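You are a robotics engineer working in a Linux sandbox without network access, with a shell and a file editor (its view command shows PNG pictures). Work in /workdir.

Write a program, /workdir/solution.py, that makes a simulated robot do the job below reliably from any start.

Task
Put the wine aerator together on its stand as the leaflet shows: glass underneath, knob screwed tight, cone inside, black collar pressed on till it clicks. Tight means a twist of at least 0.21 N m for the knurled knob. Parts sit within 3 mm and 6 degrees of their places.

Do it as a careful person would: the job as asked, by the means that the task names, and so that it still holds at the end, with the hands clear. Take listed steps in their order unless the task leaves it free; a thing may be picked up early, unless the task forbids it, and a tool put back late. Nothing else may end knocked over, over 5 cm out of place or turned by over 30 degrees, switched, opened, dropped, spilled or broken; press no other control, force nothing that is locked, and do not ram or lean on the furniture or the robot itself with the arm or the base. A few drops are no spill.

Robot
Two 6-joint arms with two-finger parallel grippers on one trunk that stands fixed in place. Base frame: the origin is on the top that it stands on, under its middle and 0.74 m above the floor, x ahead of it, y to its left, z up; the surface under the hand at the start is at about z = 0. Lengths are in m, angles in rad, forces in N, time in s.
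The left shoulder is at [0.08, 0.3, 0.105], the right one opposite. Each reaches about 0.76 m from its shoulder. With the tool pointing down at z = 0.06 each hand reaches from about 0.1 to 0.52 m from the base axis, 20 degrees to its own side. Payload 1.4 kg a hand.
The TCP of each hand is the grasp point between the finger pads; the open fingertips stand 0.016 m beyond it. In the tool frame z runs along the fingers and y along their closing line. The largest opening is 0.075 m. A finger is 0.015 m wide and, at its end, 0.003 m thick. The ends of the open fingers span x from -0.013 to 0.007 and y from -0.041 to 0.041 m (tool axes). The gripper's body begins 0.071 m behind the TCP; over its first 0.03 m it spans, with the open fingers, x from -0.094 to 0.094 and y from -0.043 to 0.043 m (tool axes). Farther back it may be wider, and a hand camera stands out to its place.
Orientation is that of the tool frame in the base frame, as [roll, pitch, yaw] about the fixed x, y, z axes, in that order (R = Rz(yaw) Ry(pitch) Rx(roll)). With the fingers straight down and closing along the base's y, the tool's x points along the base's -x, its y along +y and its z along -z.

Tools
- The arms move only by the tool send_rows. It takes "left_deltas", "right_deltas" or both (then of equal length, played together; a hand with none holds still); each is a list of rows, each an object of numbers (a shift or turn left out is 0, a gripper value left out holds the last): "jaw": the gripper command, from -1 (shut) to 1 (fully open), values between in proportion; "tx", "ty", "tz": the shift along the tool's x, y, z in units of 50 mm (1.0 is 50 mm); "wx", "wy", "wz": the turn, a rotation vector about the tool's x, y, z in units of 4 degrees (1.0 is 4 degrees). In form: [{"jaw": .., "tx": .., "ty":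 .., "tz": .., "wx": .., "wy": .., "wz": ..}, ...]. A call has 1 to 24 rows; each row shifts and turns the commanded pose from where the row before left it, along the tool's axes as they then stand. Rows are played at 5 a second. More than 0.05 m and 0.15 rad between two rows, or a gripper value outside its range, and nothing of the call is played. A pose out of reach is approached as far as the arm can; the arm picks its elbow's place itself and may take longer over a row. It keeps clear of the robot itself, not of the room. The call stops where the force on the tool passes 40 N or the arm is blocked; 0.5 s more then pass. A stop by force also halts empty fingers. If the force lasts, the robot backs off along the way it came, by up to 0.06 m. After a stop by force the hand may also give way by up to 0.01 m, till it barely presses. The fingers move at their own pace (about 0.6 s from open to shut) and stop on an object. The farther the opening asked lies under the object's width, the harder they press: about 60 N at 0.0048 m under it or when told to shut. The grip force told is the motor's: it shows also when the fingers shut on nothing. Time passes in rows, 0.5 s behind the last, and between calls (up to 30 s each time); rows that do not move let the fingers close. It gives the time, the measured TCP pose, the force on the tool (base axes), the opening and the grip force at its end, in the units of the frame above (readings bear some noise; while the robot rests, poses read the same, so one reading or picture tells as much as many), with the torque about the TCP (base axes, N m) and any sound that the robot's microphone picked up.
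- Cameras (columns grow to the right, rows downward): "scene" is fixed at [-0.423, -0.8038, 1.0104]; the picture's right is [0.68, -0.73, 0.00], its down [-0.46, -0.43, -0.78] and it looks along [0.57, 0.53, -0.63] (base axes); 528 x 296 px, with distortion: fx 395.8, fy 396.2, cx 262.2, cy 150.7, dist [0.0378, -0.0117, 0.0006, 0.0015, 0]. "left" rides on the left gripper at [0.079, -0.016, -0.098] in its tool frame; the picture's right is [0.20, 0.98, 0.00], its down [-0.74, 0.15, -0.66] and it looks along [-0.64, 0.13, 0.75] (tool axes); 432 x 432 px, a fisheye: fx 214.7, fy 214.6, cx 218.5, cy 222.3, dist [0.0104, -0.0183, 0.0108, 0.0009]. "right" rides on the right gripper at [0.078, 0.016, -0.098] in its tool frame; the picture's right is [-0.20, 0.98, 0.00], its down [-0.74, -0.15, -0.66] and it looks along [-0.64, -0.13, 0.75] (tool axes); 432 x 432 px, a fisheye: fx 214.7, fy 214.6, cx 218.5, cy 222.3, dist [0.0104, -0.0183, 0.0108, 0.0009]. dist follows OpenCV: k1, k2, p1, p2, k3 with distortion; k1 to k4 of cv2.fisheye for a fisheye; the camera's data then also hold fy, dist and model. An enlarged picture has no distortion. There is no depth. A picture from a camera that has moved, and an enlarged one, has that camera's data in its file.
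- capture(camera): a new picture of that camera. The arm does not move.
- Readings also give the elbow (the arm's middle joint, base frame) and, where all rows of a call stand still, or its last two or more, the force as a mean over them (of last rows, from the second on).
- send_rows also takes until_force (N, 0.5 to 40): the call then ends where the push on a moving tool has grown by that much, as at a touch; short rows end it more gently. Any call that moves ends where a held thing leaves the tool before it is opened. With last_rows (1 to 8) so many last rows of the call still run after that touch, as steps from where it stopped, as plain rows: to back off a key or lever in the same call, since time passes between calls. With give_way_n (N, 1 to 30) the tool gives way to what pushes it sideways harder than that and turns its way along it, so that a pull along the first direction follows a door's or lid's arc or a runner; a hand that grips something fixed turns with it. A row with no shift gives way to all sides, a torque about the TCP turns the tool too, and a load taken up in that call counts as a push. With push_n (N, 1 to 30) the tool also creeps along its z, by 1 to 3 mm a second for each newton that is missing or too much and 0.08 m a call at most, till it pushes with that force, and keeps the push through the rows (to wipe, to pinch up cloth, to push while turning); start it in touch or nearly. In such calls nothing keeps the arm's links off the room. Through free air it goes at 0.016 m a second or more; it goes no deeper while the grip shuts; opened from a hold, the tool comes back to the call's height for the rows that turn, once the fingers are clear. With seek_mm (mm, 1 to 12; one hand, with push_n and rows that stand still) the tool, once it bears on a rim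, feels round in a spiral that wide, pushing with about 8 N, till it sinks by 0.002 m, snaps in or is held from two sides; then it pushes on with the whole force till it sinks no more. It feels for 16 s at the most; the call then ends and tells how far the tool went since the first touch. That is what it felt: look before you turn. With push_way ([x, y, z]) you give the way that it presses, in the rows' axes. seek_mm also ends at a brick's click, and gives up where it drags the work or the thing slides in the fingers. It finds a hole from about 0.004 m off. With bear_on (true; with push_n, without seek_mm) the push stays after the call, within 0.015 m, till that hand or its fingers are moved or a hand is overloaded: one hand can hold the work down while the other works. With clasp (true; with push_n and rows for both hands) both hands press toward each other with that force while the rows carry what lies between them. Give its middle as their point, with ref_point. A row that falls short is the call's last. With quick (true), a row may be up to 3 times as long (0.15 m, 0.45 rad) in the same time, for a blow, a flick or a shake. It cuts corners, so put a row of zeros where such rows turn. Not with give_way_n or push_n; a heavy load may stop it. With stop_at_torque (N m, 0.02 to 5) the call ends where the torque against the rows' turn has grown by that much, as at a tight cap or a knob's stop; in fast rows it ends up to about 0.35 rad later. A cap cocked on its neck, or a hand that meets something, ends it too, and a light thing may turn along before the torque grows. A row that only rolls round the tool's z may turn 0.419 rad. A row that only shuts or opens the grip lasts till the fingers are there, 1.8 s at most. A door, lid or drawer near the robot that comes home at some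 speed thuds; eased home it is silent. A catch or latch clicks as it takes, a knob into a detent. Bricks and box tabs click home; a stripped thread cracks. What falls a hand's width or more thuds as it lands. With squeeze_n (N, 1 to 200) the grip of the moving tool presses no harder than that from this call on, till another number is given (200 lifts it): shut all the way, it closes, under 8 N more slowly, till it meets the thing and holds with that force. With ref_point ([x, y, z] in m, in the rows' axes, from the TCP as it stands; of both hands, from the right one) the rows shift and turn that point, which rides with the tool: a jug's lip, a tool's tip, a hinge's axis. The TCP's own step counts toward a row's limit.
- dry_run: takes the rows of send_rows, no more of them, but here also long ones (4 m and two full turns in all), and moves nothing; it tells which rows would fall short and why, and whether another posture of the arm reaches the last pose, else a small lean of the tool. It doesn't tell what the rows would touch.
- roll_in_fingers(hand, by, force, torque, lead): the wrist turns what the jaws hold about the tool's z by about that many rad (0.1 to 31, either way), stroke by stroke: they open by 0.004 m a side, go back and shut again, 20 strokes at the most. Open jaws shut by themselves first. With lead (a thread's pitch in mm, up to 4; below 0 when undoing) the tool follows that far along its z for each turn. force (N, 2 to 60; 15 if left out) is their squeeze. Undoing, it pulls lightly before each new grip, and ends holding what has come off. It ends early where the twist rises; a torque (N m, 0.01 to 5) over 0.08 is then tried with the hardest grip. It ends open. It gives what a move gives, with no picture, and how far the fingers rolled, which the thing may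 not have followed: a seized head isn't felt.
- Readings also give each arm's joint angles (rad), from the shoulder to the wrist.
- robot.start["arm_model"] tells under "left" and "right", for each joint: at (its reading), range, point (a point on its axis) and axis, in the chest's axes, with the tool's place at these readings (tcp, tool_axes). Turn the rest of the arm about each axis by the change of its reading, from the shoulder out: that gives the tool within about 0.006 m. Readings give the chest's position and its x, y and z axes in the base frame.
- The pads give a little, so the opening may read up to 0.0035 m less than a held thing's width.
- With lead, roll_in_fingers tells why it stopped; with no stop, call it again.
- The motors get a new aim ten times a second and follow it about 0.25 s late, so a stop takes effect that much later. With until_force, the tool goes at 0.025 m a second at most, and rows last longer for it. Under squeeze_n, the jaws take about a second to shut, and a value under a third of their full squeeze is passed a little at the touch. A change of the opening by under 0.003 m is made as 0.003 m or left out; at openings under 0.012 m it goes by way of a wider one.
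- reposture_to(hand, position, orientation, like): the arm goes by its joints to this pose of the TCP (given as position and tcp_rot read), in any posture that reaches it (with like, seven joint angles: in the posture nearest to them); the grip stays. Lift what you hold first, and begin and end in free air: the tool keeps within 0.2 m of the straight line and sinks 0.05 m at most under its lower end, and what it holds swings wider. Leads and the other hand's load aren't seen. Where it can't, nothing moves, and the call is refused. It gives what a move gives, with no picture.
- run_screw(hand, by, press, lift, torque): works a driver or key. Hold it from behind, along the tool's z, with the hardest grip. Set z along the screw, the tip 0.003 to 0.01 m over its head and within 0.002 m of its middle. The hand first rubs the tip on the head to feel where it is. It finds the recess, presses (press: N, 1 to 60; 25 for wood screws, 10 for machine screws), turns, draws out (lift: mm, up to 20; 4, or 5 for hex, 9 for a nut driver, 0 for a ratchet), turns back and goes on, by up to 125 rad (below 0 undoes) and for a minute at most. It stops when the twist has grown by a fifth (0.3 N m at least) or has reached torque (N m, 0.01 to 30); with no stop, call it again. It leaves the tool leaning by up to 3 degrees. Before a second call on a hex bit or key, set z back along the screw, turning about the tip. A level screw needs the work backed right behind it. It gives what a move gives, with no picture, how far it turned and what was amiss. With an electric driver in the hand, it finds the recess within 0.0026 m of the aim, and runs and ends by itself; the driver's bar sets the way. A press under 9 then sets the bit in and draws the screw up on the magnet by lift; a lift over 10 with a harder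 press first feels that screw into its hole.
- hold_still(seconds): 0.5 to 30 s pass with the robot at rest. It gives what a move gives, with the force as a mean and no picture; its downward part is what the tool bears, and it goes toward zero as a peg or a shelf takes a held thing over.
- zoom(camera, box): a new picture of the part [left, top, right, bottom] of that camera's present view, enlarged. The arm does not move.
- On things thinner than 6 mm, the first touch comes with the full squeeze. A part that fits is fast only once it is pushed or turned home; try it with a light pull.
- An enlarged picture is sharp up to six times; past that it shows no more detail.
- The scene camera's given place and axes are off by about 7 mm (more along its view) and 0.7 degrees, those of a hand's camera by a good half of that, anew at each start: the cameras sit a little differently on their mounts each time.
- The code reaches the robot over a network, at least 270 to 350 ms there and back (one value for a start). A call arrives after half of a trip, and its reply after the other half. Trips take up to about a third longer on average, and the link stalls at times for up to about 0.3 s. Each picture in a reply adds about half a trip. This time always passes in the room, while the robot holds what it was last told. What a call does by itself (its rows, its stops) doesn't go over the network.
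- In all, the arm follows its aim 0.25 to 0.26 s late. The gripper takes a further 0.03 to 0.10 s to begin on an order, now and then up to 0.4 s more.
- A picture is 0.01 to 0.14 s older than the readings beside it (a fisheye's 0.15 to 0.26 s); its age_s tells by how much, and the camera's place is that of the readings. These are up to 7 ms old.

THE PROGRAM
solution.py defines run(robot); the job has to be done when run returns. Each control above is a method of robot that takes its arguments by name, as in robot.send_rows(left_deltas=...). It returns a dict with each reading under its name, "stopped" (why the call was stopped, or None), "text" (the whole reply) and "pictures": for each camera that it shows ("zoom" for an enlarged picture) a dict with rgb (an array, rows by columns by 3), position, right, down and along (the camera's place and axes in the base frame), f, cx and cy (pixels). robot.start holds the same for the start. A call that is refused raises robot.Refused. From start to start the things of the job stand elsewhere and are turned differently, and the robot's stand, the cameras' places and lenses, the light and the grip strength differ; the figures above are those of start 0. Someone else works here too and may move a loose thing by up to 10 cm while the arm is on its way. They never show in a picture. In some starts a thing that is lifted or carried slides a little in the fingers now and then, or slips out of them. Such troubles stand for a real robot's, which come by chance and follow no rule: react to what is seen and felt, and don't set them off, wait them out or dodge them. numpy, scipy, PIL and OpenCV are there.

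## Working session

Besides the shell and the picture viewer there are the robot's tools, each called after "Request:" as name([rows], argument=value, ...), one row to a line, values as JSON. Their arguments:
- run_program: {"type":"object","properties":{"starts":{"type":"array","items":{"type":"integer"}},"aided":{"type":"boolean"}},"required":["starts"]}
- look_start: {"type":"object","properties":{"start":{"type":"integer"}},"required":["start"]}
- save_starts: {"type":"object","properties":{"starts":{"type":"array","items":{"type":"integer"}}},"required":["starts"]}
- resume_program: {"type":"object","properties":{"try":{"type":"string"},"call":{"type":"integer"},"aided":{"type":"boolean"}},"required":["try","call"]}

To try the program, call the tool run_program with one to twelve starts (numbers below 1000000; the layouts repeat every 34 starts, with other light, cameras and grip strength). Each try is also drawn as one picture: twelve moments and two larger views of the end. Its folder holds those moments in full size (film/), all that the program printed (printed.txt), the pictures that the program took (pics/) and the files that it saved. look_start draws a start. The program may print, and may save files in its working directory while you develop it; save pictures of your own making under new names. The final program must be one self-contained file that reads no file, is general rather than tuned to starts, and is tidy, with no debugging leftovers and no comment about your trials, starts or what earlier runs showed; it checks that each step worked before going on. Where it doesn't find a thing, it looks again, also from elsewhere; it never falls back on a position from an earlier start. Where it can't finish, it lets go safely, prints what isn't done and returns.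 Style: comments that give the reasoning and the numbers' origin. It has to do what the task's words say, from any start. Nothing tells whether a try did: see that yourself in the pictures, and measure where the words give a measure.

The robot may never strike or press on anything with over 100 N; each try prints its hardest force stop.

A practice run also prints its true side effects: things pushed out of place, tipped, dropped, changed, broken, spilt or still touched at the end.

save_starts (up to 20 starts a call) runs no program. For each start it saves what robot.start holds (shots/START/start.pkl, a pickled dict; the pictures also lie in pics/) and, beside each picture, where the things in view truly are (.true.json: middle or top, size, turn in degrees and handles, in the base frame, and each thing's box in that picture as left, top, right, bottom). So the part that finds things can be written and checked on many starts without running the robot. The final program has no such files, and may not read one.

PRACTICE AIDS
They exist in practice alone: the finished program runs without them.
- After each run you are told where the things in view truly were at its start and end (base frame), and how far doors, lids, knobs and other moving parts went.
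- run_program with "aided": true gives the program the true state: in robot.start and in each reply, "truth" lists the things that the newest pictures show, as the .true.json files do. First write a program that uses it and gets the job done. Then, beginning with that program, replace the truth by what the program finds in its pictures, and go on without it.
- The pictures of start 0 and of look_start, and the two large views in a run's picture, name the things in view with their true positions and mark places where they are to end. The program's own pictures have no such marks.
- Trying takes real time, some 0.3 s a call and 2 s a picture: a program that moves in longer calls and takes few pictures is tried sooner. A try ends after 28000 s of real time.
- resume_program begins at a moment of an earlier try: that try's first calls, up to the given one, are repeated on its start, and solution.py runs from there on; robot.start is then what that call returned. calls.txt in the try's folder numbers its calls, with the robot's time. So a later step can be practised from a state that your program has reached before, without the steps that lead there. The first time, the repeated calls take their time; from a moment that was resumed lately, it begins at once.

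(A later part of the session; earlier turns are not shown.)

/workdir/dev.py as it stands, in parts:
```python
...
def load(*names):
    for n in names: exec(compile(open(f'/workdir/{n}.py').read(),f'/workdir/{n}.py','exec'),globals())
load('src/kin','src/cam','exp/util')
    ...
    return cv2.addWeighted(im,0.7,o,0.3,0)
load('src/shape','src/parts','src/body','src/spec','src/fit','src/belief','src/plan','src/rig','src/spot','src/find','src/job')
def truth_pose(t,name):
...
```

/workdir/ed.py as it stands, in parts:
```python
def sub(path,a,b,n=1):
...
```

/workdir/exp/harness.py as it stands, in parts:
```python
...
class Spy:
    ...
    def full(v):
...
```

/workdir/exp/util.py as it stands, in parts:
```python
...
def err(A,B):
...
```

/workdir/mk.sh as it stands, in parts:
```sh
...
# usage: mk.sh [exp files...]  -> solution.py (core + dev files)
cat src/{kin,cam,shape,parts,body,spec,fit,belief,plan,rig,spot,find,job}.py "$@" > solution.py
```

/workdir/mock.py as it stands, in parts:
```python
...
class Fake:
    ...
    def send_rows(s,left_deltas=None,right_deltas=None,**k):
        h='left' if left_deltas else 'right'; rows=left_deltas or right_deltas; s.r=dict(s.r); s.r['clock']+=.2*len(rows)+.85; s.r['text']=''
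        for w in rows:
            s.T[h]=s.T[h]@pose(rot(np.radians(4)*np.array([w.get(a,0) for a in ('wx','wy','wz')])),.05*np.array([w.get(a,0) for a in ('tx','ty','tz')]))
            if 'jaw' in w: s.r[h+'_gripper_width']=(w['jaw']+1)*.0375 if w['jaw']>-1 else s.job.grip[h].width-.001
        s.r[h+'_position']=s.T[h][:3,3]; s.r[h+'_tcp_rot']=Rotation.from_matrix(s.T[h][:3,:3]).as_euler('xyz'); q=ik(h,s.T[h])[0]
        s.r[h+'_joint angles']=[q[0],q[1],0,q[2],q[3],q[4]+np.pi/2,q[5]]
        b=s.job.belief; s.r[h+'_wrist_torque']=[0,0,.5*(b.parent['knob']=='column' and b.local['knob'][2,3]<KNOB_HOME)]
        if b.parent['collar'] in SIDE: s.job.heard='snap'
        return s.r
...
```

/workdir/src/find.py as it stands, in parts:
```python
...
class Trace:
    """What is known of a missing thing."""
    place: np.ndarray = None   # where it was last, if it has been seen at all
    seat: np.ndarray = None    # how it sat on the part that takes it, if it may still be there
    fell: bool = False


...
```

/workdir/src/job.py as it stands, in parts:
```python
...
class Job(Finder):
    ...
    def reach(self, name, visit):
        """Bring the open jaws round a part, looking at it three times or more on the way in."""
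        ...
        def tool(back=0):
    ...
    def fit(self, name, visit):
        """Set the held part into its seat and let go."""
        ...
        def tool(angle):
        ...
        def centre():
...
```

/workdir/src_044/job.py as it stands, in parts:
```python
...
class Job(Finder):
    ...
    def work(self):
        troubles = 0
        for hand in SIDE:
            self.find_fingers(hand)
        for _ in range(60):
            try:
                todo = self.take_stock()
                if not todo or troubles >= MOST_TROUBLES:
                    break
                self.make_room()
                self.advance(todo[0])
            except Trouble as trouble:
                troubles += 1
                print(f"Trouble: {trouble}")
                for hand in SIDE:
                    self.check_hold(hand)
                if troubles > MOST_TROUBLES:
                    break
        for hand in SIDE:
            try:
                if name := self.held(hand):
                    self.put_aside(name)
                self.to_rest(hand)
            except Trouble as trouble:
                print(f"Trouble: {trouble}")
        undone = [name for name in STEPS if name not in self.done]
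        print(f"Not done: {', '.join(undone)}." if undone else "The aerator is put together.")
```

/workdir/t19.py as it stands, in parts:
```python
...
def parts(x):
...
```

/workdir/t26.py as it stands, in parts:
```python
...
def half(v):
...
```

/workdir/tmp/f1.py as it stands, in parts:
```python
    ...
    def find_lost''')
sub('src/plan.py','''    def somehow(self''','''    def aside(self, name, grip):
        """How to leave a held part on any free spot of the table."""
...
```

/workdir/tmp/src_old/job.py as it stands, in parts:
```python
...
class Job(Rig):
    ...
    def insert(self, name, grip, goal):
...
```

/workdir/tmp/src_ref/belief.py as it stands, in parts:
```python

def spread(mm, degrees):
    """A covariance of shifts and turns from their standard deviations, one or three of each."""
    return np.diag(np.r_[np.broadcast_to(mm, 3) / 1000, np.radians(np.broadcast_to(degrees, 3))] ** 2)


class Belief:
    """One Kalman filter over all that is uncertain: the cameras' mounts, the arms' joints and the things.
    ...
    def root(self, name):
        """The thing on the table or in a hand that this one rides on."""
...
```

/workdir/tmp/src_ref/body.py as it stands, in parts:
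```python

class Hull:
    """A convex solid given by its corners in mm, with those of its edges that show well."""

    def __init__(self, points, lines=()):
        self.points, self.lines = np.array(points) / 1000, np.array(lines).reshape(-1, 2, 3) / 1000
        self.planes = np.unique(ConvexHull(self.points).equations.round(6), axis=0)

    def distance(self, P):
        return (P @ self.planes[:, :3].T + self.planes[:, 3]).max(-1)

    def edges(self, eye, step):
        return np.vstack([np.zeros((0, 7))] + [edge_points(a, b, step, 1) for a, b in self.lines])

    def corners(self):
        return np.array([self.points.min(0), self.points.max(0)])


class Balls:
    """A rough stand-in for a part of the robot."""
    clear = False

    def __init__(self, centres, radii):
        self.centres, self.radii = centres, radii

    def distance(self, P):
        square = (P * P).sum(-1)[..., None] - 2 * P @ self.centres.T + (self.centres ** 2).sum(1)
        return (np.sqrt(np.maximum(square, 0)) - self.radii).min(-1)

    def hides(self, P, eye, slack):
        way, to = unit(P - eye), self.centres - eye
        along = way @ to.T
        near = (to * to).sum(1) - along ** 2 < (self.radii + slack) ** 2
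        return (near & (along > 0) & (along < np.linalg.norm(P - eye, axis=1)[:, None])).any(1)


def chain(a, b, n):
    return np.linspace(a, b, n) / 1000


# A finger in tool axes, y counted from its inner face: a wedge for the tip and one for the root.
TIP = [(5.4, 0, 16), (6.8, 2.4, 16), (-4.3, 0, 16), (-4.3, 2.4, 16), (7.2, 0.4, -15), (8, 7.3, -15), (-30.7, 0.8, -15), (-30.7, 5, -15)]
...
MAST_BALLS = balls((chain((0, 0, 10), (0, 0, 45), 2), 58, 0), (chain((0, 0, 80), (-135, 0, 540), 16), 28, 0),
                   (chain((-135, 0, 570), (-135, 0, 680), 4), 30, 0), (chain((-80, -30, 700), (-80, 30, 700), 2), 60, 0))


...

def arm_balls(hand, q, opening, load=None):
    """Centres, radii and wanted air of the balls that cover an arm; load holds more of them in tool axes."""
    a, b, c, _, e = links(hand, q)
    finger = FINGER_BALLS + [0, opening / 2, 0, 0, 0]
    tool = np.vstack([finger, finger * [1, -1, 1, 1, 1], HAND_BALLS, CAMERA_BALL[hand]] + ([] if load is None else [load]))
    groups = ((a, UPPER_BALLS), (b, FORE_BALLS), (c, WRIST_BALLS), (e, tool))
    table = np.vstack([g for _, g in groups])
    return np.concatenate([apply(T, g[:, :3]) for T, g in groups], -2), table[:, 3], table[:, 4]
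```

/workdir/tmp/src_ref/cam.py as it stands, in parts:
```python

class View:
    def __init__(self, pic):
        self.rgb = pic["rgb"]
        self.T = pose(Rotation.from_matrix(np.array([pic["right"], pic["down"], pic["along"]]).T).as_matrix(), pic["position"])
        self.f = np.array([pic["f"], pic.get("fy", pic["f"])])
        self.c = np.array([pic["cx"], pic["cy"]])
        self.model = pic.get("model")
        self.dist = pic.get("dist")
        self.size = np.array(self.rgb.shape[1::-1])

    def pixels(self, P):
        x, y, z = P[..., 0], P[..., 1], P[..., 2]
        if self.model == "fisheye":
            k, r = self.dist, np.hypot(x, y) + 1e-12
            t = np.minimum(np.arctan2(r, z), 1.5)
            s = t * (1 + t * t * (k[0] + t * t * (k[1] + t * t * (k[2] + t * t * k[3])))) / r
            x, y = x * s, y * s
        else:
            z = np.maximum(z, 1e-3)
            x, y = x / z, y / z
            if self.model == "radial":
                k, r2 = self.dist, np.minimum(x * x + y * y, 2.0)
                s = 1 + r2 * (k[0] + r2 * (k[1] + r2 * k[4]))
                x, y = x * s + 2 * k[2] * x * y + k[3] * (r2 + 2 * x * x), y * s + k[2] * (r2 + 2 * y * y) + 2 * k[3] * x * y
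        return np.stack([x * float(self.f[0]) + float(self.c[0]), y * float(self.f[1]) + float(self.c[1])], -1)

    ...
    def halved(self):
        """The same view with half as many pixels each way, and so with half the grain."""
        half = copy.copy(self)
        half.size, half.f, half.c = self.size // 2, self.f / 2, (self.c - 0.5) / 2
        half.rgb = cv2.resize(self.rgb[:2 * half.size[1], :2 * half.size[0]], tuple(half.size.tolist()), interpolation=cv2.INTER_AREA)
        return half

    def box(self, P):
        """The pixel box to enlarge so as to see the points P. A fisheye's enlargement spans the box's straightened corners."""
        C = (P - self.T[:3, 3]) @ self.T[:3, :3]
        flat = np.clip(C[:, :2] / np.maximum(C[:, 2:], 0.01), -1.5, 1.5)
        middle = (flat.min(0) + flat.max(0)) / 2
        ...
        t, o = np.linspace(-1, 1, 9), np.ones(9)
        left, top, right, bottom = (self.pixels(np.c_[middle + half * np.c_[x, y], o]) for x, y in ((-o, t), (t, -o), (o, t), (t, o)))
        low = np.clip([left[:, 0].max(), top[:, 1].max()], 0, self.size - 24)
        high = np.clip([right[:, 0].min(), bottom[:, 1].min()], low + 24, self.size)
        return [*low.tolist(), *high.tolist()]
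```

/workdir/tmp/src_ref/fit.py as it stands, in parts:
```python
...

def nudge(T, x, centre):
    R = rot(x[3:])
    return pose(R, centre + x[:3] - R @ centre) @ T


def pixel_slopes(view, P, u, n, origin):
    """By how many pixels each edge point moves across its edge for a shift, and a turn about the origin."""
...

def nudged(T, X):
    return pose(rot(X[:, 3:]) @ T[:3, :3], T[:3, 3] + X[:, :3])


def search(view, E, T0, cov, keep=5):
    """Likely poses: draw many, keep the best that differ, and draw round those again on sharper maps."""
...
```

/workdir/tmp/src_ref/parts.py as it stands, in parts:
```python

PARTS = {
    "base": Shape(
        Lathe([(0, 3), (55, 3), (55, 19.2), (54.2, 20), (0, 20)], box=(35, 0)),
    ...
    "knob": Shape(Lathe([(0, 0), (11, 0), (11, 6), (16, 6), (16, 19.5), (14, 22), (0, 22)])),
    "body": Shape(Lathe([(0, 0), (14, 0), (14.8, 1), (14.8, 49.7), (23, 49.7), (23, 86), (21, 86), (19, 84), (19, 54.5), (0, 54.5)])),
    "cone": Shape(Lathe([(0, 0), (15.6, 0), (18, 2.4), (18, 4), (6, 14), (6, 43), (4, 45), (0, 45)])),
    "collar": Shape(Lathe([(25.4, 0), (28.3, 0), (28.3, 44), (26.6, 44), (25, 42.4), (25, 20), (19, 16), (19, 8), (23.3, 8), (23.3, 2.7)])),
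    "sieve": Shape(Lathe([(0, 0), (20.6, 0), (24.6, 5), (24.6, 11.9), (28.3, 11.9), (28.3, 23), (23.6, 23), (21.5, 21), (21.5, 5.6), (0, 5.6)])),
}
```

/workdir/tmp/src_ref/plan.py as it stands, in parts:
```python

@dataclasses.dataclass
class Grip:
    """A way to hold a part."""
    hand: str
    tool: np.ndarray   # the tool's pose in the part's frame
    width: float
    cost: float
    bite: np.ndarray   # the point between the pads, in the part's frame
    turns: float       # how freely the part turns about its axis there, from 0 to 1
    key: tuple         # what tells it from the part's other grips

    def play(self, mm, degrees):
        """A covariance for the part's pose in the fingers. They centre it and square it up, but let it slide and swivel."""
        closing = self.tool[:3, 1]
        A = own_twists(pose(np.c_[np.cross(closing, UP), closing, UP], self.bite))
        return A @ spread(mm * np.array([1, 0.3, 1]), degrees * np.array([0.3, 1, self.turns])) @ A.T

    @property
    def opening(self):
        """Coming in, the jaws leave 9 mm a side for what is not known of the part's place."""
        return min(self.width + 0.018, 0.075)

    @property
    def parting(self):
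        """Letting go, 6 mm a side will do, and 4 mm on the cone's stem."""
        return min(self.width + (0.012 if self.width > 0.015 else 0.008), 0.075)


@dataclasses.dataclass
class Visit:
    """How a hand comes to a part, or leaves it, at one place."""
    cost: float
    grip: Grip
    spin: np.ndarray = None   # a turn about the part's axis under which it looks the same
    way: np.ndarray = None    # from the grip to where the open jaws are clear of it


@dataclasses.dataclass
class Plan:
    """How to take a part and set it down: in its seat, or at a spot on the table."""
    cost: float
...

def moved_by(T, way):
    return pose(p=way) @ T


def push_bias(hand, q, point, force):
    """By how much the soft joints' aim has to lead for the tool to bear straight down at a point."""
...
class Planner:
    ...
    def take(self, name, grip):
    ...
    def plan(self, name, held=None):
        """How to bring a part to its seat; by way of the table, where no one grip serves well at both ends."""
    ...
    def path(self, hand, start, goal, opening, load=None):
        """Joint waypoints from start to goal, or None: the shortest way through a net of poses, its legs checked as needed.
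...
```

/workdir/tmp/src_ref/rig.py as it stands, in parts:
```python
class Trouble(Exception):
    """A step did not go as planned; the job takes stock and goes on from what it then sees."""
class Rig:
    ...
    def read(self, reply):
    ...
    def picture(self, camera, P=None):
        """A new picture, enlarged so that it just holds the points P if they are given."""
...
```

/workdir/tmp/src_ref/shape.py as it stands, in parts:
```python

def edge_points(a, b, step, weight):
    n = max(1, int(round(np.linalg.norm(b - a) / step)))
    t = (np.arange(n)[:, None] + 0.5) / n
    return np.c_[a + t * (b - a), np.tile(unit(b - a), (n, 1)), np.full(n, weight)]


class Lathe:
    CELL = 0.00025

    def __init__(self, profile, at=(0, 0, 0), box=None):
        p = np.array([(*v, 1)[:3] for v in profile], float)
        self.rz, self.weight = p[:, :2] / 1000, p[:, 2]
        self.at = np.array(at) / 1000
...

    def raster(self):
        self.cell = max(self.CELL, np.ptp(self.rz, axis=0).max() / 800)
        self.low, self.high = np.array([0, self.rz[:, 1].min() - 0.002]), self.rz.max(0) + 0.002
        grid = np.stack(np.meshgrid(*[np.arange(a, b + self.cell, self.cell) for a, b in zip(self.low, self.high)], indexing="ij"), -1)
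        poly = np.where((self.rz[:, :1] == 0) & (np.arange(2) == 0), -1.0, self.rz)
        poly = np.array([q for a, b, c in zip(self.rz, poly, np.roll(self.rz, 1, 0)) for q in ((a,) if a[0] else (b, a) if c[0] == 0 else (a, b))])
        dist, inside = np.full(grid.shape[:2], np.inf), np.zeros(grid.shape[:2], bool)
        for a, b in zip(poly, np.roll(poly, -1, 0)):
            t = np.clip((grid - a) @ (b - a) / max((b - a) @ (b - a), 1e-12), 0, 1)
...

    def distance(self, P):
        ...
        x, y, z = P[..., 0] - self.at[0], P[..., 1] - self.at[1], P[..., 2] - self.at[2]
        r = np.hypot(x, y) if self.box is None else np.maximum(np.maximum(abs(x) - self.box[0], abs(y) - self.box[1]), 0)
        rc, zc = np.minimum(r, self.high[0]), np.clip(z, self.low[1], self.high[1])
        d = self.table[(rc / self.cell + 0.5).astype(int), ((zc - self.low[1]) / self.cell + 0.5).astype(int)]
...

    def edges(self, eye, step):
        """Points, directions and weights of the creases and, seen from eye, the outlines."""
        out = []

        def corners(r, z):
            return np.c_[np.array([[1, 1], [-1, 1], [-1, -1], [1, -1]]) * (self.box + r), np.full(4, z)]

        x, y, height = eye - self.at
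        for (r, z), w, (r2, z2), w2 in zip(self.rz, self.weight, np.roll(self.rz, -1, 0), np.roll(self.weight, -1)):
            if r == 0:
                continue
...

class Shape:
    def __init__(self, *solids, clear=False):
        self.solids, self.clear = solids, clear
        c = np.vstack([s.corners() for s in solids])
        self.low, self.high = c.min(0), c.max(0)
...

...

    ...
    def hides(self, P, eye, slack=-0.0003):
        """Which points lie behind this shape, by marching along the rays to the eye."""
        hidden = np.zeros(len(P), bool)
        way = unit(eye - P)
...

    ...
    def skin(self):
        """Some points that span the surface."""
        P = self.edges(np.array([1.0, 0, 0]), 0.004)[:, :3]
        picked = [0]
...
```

```bash
cd /workdir && cat > src/kin.py <<'E'
"""Put the wine aerator together on its stand, in the leaflet's order:
dish, glass, column, wooden arm, knob (screwed tight), body, cone, collar (pressed till it clicks), sieve.

The seats leave a millimetre or two of room, but the arms' readings are off by several millimetres and degrees.
So no move rests on the readings alone. Models of the parts are fitted to the edges in enlarged pictures, and one
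Kalman filter learns from these fits both where the things are and how the arms and cameras err. The hand then goes
by the difference between the part that it holds and the seat, as both show in the same picture.

Whatever does not go as planned raises Trouble. The job then looks for what is missing, plans anew and goes on.

Lengths are in m and angles in rad unless mm or degrees are named. A pose is a 4 x 4 matrix; most helpers also take
stacks of poses. A twist is a shift followed by a turn, six numbers.
"""
import collections
import contextlib
import copy
import dataclasses
import functools
import itertools
import re

import cv2
import numpy as np
from scipy.sparse.csgraph import dijkstra
from scipy.spatial import ConvexHull, cKDTree
from scipy.spatial.transform import Rotation

# ======================================================================================================================
# Poses
# ======================================================================================================================

UP = np.array([0.0, 0.0, 1.0])


def unit(v):
    v = np.asarray(v, float)
    return v / np.maximum(np.linalg.norm(v, axis=-1, keepdims=True), 1e-12)


def rot(v):
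    return Rotation.from_rotvec(v).as_matrix()


def rotvec(R):
    return Rotation.from_matrix(R).as_rotvec()


def pose(R=np.eye(3), p=(0, 0, 0)):
    R, p = np.asarray(R, float), np.asarray(p, float)
    T = np.zeros(np.broadcast_shapes(R.shape[:-2], p.shape[:-1]) + (4, 4))
    T[..., :3, :3], T[..., :3, 3], T[..., 3, 3] = R, p, 1
    return T


def inv(T):
    Rt = np.swapaxes(T[..., :3, :3], -1, -2)
    return pose(Rt, -(Rt @ T[..., :3, 3:])[..., 0])


def apply(T, P):
    return np.asarray(P) @ np.swapaxes(T[..., :3, :3], -1, -2) + (T[:3, 3] if T.ndim == 2 else T[..., None, :3, 3])


def turn(axis, a):
    """A turn about x, y or z (axis 0, 1 or 2)."""
    a = np.asarray(a, float)
    i, j = (axis + 1) % 3, (axis + 2) % 3
    T = np.zeros(a.shape + (4, 4))
    T[..., axis, axis] = T[..., 3, 3] = 1
    T[..., i, i] = T[..., j, j] = np.cos(a)
    T[..., j, i] = np.sin(a)
    T[..., i, j] = -np.sin(a)
    return T


def shift(x=0.0, y=0.0, z=0.0):
    return pose(p=(x, y, z))


def moved_by(T, way):
    return pose(p=way) @ T


def nudge(T, x, centre):
    """A pose moved by a twist that turns about the centre."""
    R = rot(x[3:])
    return pose(R, centre + x[:3] - R @ centre) @ T


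def nudged(T, X):
    """A pose moved by each of many twists that turn about its own origin."""
    return pose(rot(X[:, 3:]) @ T[:3, :3], T[:3, 3] + X[:, :3])


def between(A, B):
    """The twist that takes pose A to pose B, in base axes."""
    return np.r_[B[:3, 3] - A[:3, 3], rotvec(B[:3, :3] @ A[:3, :3].T)]


def line(A, B, step, angle=0.1):
    """Poses from after A up to B, at most a step and an angle apart."""
    d = between(A, B)
    n = int(max(1, np.ceil(np.linalg.norm(d[:3]) / step), np.ceil(np.linalg.norm(d[3:]) / angle)))
    u = np.arange(1, n + 1)[:, None] / n
    return pose(rot(u * d[3:]) @ A[:3, :3], A[:3, 3] + u * d[:3])


def skew(p):
    return np.cross(np.eye(3), p)


def own_twists(T):
    """Takes a twist in a frame's own axes to one about the base's origin."""
    R = T[:3, :3]
    return np.block([[R, skew(T[:3, 3]) @ R], [np.zeros((3, 3)), R]])


def about(p):
    """Takes a twist about the origin to one about the point p."""
    return np.block([[np.eye(3), -skew(p)], [np.zeros((3, 3)), np.eye(3)]])


def padded(P, margin):
    """Each point, moved by the margin in six directions."""
    return (P[:, None] + margin * np.vstack([np.eye(3), -np.eye(3)])).reshape(-1, 3)


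def spread(mm, degrees):
    """A covariance of shifts and turns from their standard deviations, one or three of each."""
    return np.diag(np.r_[np.broadcast_to(mm, 3) / 1000, np.radians(np.broadcast_to(degrees, 3))] ** 2)


# ======================================================================================================================
# The arms' kinematics
# ======================================================================================================================

SIDE = {"left": 1, "right": -1}
OTHER = {"left": "right", "right": "left"}
CAMERAS = ("scene", "left", "right")
# The links' lengths and the joints' ranges are those of robot.start["arm_model"]. Of its seven joints the third is
# fixed and left out, and the sixth is counted from the middle of its range.
UPPER, FORE, FORE_UP, WRIST = 0.264, 0.245, 0.06, 0.0739
TCP_OFF = np.array([0.044, 0.0, 0.1662])
Q_LOW = np.array([-2.583, -1.536, 0.035, -1.536, -1.536, -2.059])
Q_HIGH = np.array([3.019, 2.059, 3.054, 1.536, 1.536, 2.059])


def links(hand, q):
    """The poses of the upper arm, the forearm, the wrist's two links and the tool."""
    q = np.asarray(q, float)
    s = SIDE[hand]
    a = shift(0.06, 0.3 * s, 0.105) @ turn(2, -s * q[..., 0]) @ shift(0.02) @ turn(1, q[..., 1])
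    b = a @ shift(z=UPPER) @ turn(1, q[..., 2])
    c = b @ shift(-FORE_UP, 0, FORE) @ turn(1, q[..., 3])
    d = c @ shift(z=WRIST) @ turn(0, -s * q[..., 4])
    e = d @ turn(2, -s * q[..., 5]) @ pose(p=TCP_OFF)
    return a, b, c, d, e


def fk(hand, q):
    return links(hand, q)[-1]


def ik(hand, T):
    """The joints for a tool pose, elbow up, and their least margin to the limits; it is negative out of reach.

    The elbow counts as at its limit 0.35 rad short of straight, where the arm can hardly steer along itself."""
    s = SIDE[hand]
    R = T[..., :3, :3]
    w = T[..., :3, 3] - R @ TCP_OFF - [0.06, 0.3 * s, 0.105]
    yaw = np.arctan2(w[..., 1], w[..., 0])
    R = turn(2, -yaw)[..., :3, :3] @ R
    side = -np.arcsin(np.clip(R[..., 1, 2], -1, 1))
    pitch = np.arctan2(R[..., 0, 2], R[..., 2, 2]) % (2 * np.pi)
    roll = np.arctan2(R[..., 1, 0], R[..., 1, 1])
    r = np.hypot(w[..., 0], w[..., 1]) - 0.02 - WRIST * np.sin(pitch)
    z = w[..., 2] - WRIST * np.cos(pitch)
    fore = np.hypot(FORE, FORE_UP)
    c = (r * r + z * z - UPPER ** 2 - fore ** 2) / (2 * UPPER * fore)
    bend = np.arccos(np.clip(c, -1, 0.98))
    q1 = np.arctan2(r, z) - np.arctan2(fore * np.sin(bend), UPPER + fore * np.cos(bend))
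    q2 = bend + np.arctan2(FORE_UP, FORE)
    q = np.stack([-s * yaw, q1, q2, pitch - q1 - q2, -s * side, -s * roll], -1)
    margin = np.minimum(q - Q_LOW, Q_HIGH - q).min(-1)
    return q, np.minimum(margin, np.where(c < 0.98, bend - 0.35, 0.83 - c))


def joint_twists(hand, q):
    """The twist, about the base's origin, that each joint gives the tool: one column a joint."""
    a, b, c, d, _ = links(hand, q)
    s = SIDE[hand]
    axes = np.array([-s * UP, a[:3, 1], b[:3, 1], c[:3, 1], -s * d[:3, 0], -s * d[:3, 2]])
    points = np.array([[0.06, 0.3 * s, 0], a[:3, 3], b[:3, 3], c[:3, 3], d[:3, 3], d[:3, 3]])
    return np.c_[np.cross(points, axes), axes].T


def read_pose(r, hand):
    return pose(Rotation.from_euler("xyz", r[hand + "_tcp_rot"]).as_matrix(), r[hand + "_position"])


def read_joints(r, hand):
    return np.array(r[hand + "_joint angles"])[[0, 1, 3, 4, 5, 6]] - [0, 0, 0, 0, np.pi / 2, 0]
E
cat > tmp/t1.py <<'E'
import sys; sys.path.insert(0,'/workdir')
from ed import sub
BAR='# '+'='*118+'\n'
def head(path,title):
    s=open(path).read().lstrip('\n'); open(path,'w').write('\n\n'+BAR+'# '+title+'\n'+BAR+'\n'+s)
# helpers that moved to kin.py
sub('src/plan.py','''def moved_by(T, way):
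    return pose(p=way) @ T


''','')
sub('src/fit.py','''def nudge(T, x, centre):
    R = rot(x[3:])
    return pose(R, centre + x[:3] - R @ centre) @ T


''','')
sub('src/fit.py','''def nudged(T, X):
    return pose(rot(X[:, 3:]) @ T[:3, :3], T[:3, 3] + X[:, :3])


''','')
sub('src/belief.py','''def spread(mm, degrees):
    """A covariance of shifts and turns from their standard deviations, one or three of each."""
    return np.diag(np.r_[np.broadcast_to(mm, 3) / 1000, np.radians(np.broadcast_to(degrees, 3))] ** 2)


''','')
for n,t in dict(cam='Cameras',shape='Shapes',parts='The aerator',body="The robot's body",fit='Fitting a shape to a picture',belief='What is known',plan='Planning grips and paths',rig='Moving and looking',spot='Sighting things whose place is not known',job='The job').items(): head(f'src/{n}.py',t)
for n in ('spec','find'):
    s=open(f'src/{n}.py').read().lstrip('\n'); open(f'src/{n}.py','w').write(('\n\n' if n=='find' else '')+s)

p='src/cam.py'
sub(p,'''class View:
''','''class View:
    """A picture with its camera's pose and lens."""

''')
sub(p,'''        self.T = pose(Rotation.from_matrix(np.array([pic["right"], pic["down"], pic["along"]]).T).as_matrix(), pic["position"])
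''','''        axes = np.array([pic["right"], pic["down"], pic["along"]]).T
        self.T = pose(Rotation.from_matrix(axes).as_matrix(), pic["position"])
''')
sub(p,'''    def pixels(self, P):
''','''    def pixels(self, P):
        """Where points in the camera's axes show, by OpenCV's lens models, cut off before these fold back."""
''')
sub(p,'''                x, y = x * s + 2 * k[2] * x * y + k[3] * (r2 + 2 * x * x), y * s + k[2] * (r2 + 2 * y * y) + 2 * k[3] * x * y
''','''                x, y = (x * s + 2 * k[2] * x * y + k[3] * (r2 + 2 * x * x),
                        y * s + k[2] * (r2 + 2 * y * y) + 2 * k[3] * x * y)
''')
sub(p,'''        half.rgb = cv2.resize(self.rgb[:2 * half.size[1], :2 * half.size[0]], tuple(half.size.tolist()), interpolation=cv2.INTER_AREA)
''','''        half.rgb = cv2.resize(self.rgb[:2 * half.size[1], :2 * half.size[0]], tuple(half.size.tolist()),
                              interpolation=cv2.INTER_AREA)
''')
sub(p,'''        """The pixel box to enlarge so as to see the points P. A fisheye's enlargement spans the box's straightened corners."""
''','''        """The pixel box to enlarge so as to see the points P, or None if they spread too wide for that.

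        An enlargement is sharp up to six times, and a fisheye's spans the box's straightened corners."""
''')
sub(p,'''        left, top, right, bottom = (self.pixels(np.c_[middle + half * np.c_[x, y], o]) for x, y in ((-o, t), (t, -o), (o, t), (t, o)))
''','''        left, top, right, bottom = (self.pixels(np.c_[middle + half * np.c_[x, y], o])
                                    for x, y in ((-o, t), (t, -o), (o, t), (t, o)))
''')

p='src/shape.py'
sub(p,'''def edge_points(a, b, step, weight):
''','''def edge_points(a, b, step, weight):
    """Rows of point, direction and weight along a straight edge."""
''')
sub(p,'''class Lathe:
    CELL = 0.00025
''','''class Lathe:
    """A solid given by its profile: corners (radius, height) in mm, with a 0 behind those whose edge doesn't show.

    The profile is turned about an upright axis at `at`, or else led round a rectangle with the half sides `box`."""
    CELL = 0.00025
''')
sub(p,'''    def raster(self):
''','''    def raster(self):
        """Tabulate the distance from the profile, negative inside. What lies on the axis is no surface."""
''')
sub(p,'''        grid = np.stack(np.meshgrid(*[np.arange(a, b + self.cell, self.cell) for a, b in zip(self.low, self.high)], indexing="ij"), -1)
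''','''        ticks = [np.arange(a, b + self.cell, self.cell) for a, b in zip(self.low, self.high)]
        grid = np.stack(np.meshgrid(*ticks, indexing="ij"), -1)
''')
sub(p,'''        poly = np.array([q for a, b, c in zip(self.rz, poly, np.roll(self.rz, 1, 0)) for q in ((a,) if a[0] else (b, a) if c[0] == 0 else (a, b))])
''','''        poly = np.array([q for a, b, c in zip(self.rz, poly, np.roll(self.rz, 1, 0))
                         for q in ((a,) if a[0] else (b, a) if c[0] == 0 else (a, b))])
''')
sub(p,'''        r = np.hypot(x, y) if self.box is None else np.maximum(np.maximum(abs(x) - self.box[0], abs(y) - self.box[1]), 0)
''','''        r = (np.hypot(x, y) if self.box is None
             else np.maximum(np.maximum(abs(x) - self.box[0], abs(y) - self.box[1]), 0))
''')
sub(p,'''        """Points, directions and weights of the creases and, seen from eye, the outlines."""
''','''        """Points, directions and weights of the creases and, seen from eye, the outlines.

        Upright edges of only a few millimetres are left out: they blur into the corners at their ends."""
''')
sub(p,'''        for (r, z), w, (r2, z2), w2 in zip(self.rz, self.weight, np.roll(self.rz, -1, 0), np.roll(self.weight, -1)):
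''','''        for (r, z), w, (r2, z2), w2 in zip(self.rz, self.weight, np.roll(self.rz, -1, 0), np.roll(self.weight, -1)):
''')
s=open('src/body.py').read(); i=s.index('class Hull:'); j=s.index('def chain(')
solids=s[i:j]; open('src/body.py','w').write(s[:i]+s[j:])
sub(p,'''class Shape:
''',solids+'''class Shape:
    """A thing made of solids. Through a clear one, its far edges and other things show."""

''')
sub(p,'''        """Which points lie behind this shape, by marching along the rays to the eye."""
''','''        """Which points lie behind this shape, grown by the slack, by marching along the rays to the eye.

        The steps of 1.2 mm are shorter than the thinnest wall."""
''')
sub(p,'''        """Some points that span the surface."""
''','''        """Forty points that span the surface, each as far as can be from those before."""
''')
sub(p,'''    """A rough stand-in for a part of the robot."""
''','''    """A rough stand-in for a part of the robot, with the same tests as a shape."""
''')

p='src/body.py'
sub(p,'''def chain(a, b, n):
''','''def chain(a, b, n):
    """n points from a to b, which are given in mm."""
''')
s=open(p).read(); i=s.index('# A finger in tool axes'); j=s.index('def arm_balls(')
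open(p,'w').write(s[:i]+'''# The gripper in tool axes, in mm, by the task's figures and as the cameras show it. A finger's y counts from its inner
# face; it has a wedge for the tip and one for the root.
TIP = [(5.4, 0, 16), (6.8, 2.4, 16), (-4.3, 0, 16), (-4.3, 2.4, 16),
       (7.2, 0.4, -15), (8, 7.3, -15), (-30.7, 0.8, -15), (-30.7, 5, -15)]
ROOT = TIP[4:] + [(7, 2.9, -50), (7.7, 22.3, -50), (-62, 2, -41), (-62, 12, -45), (-92, 2, -48), (-92, 22, -66),
                  (7, 22, -66), (7, 2, -66), (-92, 2, -66)]
FINGER_EDGES = [((5.4, -0.1, 16), (7.2, 0.4, -15)), ((7.2, 0.4, -15), (7, 2.9, -50)),
                ((6.8, 2.4, 16), (7.4, 4.6, 0)), ((7.4, 4.6, 0), (8, 7.3, -15)),
                ((8, 7.3, -15), (7.7, 22.3, -50)), ((-4.3, -0.4, 16), (-42, 1.3, -28.2)),
                ((5.4, -0.1, 16), (6.8, 2.4, 16)), ((5.4, -0.1, 16), (-4.3, -0.4, 16))]
PALM = [(x, y, z) for x in (-94, 7) for y in (-43, 43) for z in (-66, -101)]
# The hand cameras as they are meant to sit: the mean of the places and axes that the robot gives for them.
MOUNT = {"left": pose(rot([-0.5997, -0.488, 1.3037]), [0.0786, -0.0163, -0.0973]),
         "right": pose(rot([-0.515, -0.6325, 1.6898]), [0.0787, 0.0163, -0.0985])}
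# N m/rad: a joint's torque over how far it lags its command. The wrist's three are about ten times softer.
STIFFNESS = np.array([80, 80, 80, 10, 10, 7])


@functools.lru_cache(64)
def gripper(opening_mm, clear=False):
    def placed(points, side):
        return (np.array(points) + [0, opening_mm / 2, 0]) * [1, side, 1]

    tips = [Hull(placed(TIP, side), placed(FINGER_EDGES, side)) for side in (1, -1)]
    return Shape(*tips, *[Hull(placed(ROOT, side)) for side in (1, -1)], Hull(PALM), clear=clear)


def balls(*groups):
    """Rows of x, y, z, radius, and the air that is to be left round the ball; the last two are given in mm."""
    return np.vstack([np.c_[points, np.full(len(points), r / 1000), np.full(len(points), air / 1000)]
                      for points, r, air in groups])


# For keeping clear, balls cover the robot as the cameras show it. The farther from the fingertips, whose place the
# hand's camera watches, the more air they get.
FINGER_BALLS = balls((chain((4.5, 1.5, 14.5), (-3, 1.5, 14.5), 2), 1.8, 1.5),
                     (chain((4.5, 2.5, 7), (4, 4, -15), 4), 3.3, 1.5), (chain((-8, 2, 7), (-27, 3, -15), 4), 2.8, 1.5),
                     (chain((1, 7, -26), (-2, 12, -55), 3), 9, 3), (chain((-35, 5, -28), (-83, 12, -57), 5), 9, 4),
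                     (chain((-25, 10, -45), (-55, 12, -57), 2), 12, 3))
HAND_BALLS = balls(*[(chain((-8, y, -83), (-78, y, -83), 4), 20, 6) for y in (-27, 0, 27)],
                   (chain((-44, 0, -110), (-44, 0, -200), 4), 35, 10), (chain((0, 0, -118), (55, 0, -112), 3), 16, 6))
CAMERA_BALL = {hand: balls((chain((83, -20 * s, -108), (0, 0, 0), 1), 20, 8)) for hand, s in SIDE.items()}
UPPER_BALLS = balls((chain((0, 0, 90), (0, 0, 264), 5), 42, 15))
FORE_BALLS = balls((chain((-60, 0, 40), (-60, 0, 245), 6), 36, 15))
WRIST_BALLS = balls((chain((-50, 0, 74), (0, 0, 74), 2), 36, 12))
FOOT_BALLS = {hand: balls((chain((60, 300 * s, 15), (60, 300 * s, 55), 2), 45, 0),
                          (chain((80, 300 * s, 105), (0, 0, 0), 1), 52, 0)) for hand, s in SIDE.items()}
MAST_BALLS = balls((chain((0, 0, 10), (0, 0, 45), 2), 58, 0), (chain((0, 0, 80), (-135, 0, 540), 16), 28, 0),
                   (chain((-135, 0, 570), (-135, 0, 680), 4), 30, 0), (chain((-80, -30, 700), (-80, 30, 700), 2), 60, 0))


def guard_distance(P):
    """How far points are from the arms' feet and shoulders, as large as the robot's own guard takes them to be.

    The box and the ball are where dry_run begins to refuse."""
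    P = np.stack([P[..., 0], abs(P[..., 1]) - 0.3, P[..., 2]], -1)
    foot = np.linalg.norm(np.maximum(abs(P - [0.055, 0, 0]) - [0.045, 0.11, 0.064], 0), axis=-1)
    return np.minimum(foot, np.linalg.norm(P - [0.08, 0, 0.105], axis=-1) - 0.066)


'''+s[j:])
sub(p,'''    tool = np.vstack([finger, finger * [1, -1, 1, 1, 1], HAND_BALLS, CAMERA_BALL[hand]] + ([] if load is None else [load]))
''','''    tool = np.vstack([finger, finger * [1, -1, 1, 1, 1], HAND_BALLS, CAMERA_BALL[hand]]
                     + ([] if load is None else [load]))
''')
sub(p,'''(chain((-135, 0, 570), (-135, 0, 680), 4), 30, 0), (chain((-80, -30, 700), (-80, 30, 700), 2), 60, 0))''','''(chain((-135, 0, 570), (-135, 0, 680), 4), 30, 0),
                   (chain((-80, -30, 700), (-80, 30, 700), 2), 60, 0))''')

p='src/parts.py'
sub(p,'PARTS = {\n','''# The profiles, in mm, are measured in enlarged pictures of the parts. Each part's frame has z along its axis as it
# sits on the stand, and z = 0 at its underside. The base has the column's socket at x = -50 and the dish's ring at
# x = 40; the wooden arm has its square head at x = 0 and its ring 90 mm on, so over the dish.
PARTS = {
''')
sub(p,'''    "body": Shape(Lathe([(0, 0), (14, 0), (14.8, 1), (14.8, 49.7), (23, 49.7), (23, 86), (21, 86), (19, 84), (19, 54.5), (0, 54.5)])),''','''    "body": Shape(Lathe([(0, 0), (14, 0), (14.8, 1), (14.8, 49.7), (23, 49.7), (23, 86), (21, 86), (19, 84),
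                         (19, 54.5), (0, 54.5)])),''')
sub(p,'(25, 42.4), (25, 20), (19, 16), (19, 8), (23.3, 8), (23.3, 2.7)])),','(25, 42.4), (25, 20), (19, 16), (19, 8),\n                           (23.3, 8), (23.3, 2.7)])),')
sub(p,'(28.3, 23), (23.6, 23), (21.5, 21), (21.5, 5.6), (0, 5.6)])),','(28.3, 23), (23.6, 23),\n                          (21.5, 21), (21.5, 5.6), (0, 5.6)])),')
open('src/parts.py','a').write('''# The leaflet stands on a leaning board. It is only to be kept clear of, so the wedge behind it counts as solid.
BOARD = [(-210, -96.5, 0), (210, -96.5, 0), (210, 38, 265), (-210, 38, 265)]
SHAPES = {**PARTS, "leaflet": Shape(Hull(BOARD + [(-210, 96.5, 0), (210, 96.5, 0)],
                                         list(zip(BOARD, np.roll(BOARD, 1, 0)))))}
TURNED = ("leaflet", "base", "column", "arm")   # the things that are not round
''')
open('src/spec.py','w').write('''

@dataclasses.dataclass
class Step:
    """How a part is held and where it goes; lengths in mm."""
    on: str            # the part that takes it
    seat: tuple        # its place in that part's frame
    depth: float       # how far above the seat it is clear of that part
    bites: list        # where the pads may go: the point between them, the width there, turns about the axis in degrees
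    pad: float         # how far beyond the TCP such a point lies
    squeeze: float     # N: gentle on the glass and the thin parts, hardest where a part could swivel or has to be pressed
    ways: int = 0      # in how many turns about its axis it looks the same; 0 for a round one
    free: float = 0    # how much of the depth it only passes round a thin stud or stem


# In the leaflet's order. Seats and depths follow from the profiles; the knob's is where its thread begins to take.
# Low parts are held at the fingers' very tips, so that these stay clear of the rim round the seat.
STEPS = {
    "dish": Step("base", (40, 0, 20), 6, [((0, 0, 15), 60, [0])], 10, 30),
    "glass": Step("dish", (0, 0, 4), 13, [((0, 0, 48), 49.6, [0])], 2, 20),
    "column": Step("base", (-50, 0, 20), 40, [((0, 0, 90), 20, [0]), ((0, 0, 115), 20, [0])], 11, 60, 4),
    "arm": Step("column", (0, 0, 130), 29,
                [((0, 0, 12), 34, [0, 180]), ((35, 0, 11.5), 23.8, [0, 180]),
                 ((90, 0, 12), 51.2, [-40, -20, 0, 20, 40, 140, 160, 180, 200, 220])], 10, 50, 1, 14),
    "knob": Step("column", (0, 0, 153), 6, [((0, 0, 14), 32, [0])], 9, 40),
    "body": Step("arm", (90, 0, -33.8), 50.2, [((0, 0, 70), 46, [0])], 4, 40),
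    "cone": Step("body", (0, 0, 54), 32, [((0, 0, 39), 12, [0])], 9, 20),
    "collar": Step("body", (0, 0, 78.5), 20.5, [((0, 0, 24), 56.2, [0])], 2, 60, 0, 13),
    "sieve": Step("collar", (0, 0, 32.1), 11.9, [((0, 0, 21), 56.6, [0])], 10, 30),
}
# Screwed down, the knob bears on the wooden arm, 146 mm up the column. The 8 mm stud has the M8 pitch.
KNOB_HOME, PITCH = 0.146, 0.00125
TIGHT = 0.34     # N m as read: the 0.21 that is asked, and a margin for the wrist's friction, which is in the reading
HOLD_DOWN = 8    # N on the knob while it is tightened, so that the stand doesn't turn along on the table
PRESS = 32       # N at most on the collar: a push fit takes up to about 25, and the joints' friction some more


def seat_of(name):
    return shift(*np.array(STEPS[name].seat) / 1000)


def play_of(name, mm, degrees):
    """A covariance for a part's pose; a round part's turn about its axis means nothing and is left alone."""
    return spread(mm, degrees * np.array([1, 1, name not in STEPS or STEPS[name].ways > 0]))


def on_table(T, mm, degrees, lift=0.3):
    """A covariance, in its own axes, for a thing at pose T that may have slid and turned on the table."""
    R = np.kron(np.eye(2), T[:3, :3])
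    return R.T @ spread([mm, mm, lift], [lift, lift, degrees]) @ R


def resting(name, tilts):
    """Poses in which a thing lies on the table, its middle over the origin, tipped about its y by these degrees."""
    shape = SHAPES[name]
    poses = turn(1, -np.radians(tilts)) @ pose(p=-shape.middle)
    lowest = apply(poses, shape.edges(np.array([1.0, 0, 0]), 0.002)[:, :3])[..., 2].min(1)
    return pose(p=-lowest[:, None] * UP) @ poses


# First how a part is laid out, then how it can come to lie after a fall; the odd angles follow from the profiles.
RESTS = {name: resting(name, tilts) for name, tilts in {
    "dish": [0, 180], "glass": [0, 88], "column": [90, 0], "arm": [0], "knob": [0, 180, 90], "body": [0, 80.5, 180],
    "cone": [0, 107], "collar": [0, 90, 180], "sieve": [0, 180]}.items()}
RESTS.update({"base": np.eye(4)[None], "leaflet": np.eye(4)[None]})
''')
sub('src/spec.py',"N: gentle on the glass and the thin parts, hardest where a part could swivel or has to be pressed","N: gentle on glass and thin parts, hardest where a part could swivel or is to be pressed")
E
python tmp/t1.py && sed -i 's/cat src\/{kin,cam,shape,parts,body,spec,/cat src\/{kin,cam,shape,parts,spec,body,/' mk.sh && cat mk.sh && sed -i "s#'src/parts','src/body','src/spec'#'src/parts','src/spec','src/body'#" dev.py
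```

```text
#!/bin/bash
# usage: mk.sh [exp files...]  -> solution.py (core + dev files)
cat src/{kin,cam,shape,parts,spec,body,fit,belief,plan,rig,spot,find,job}.py "$@" > solution.py
```

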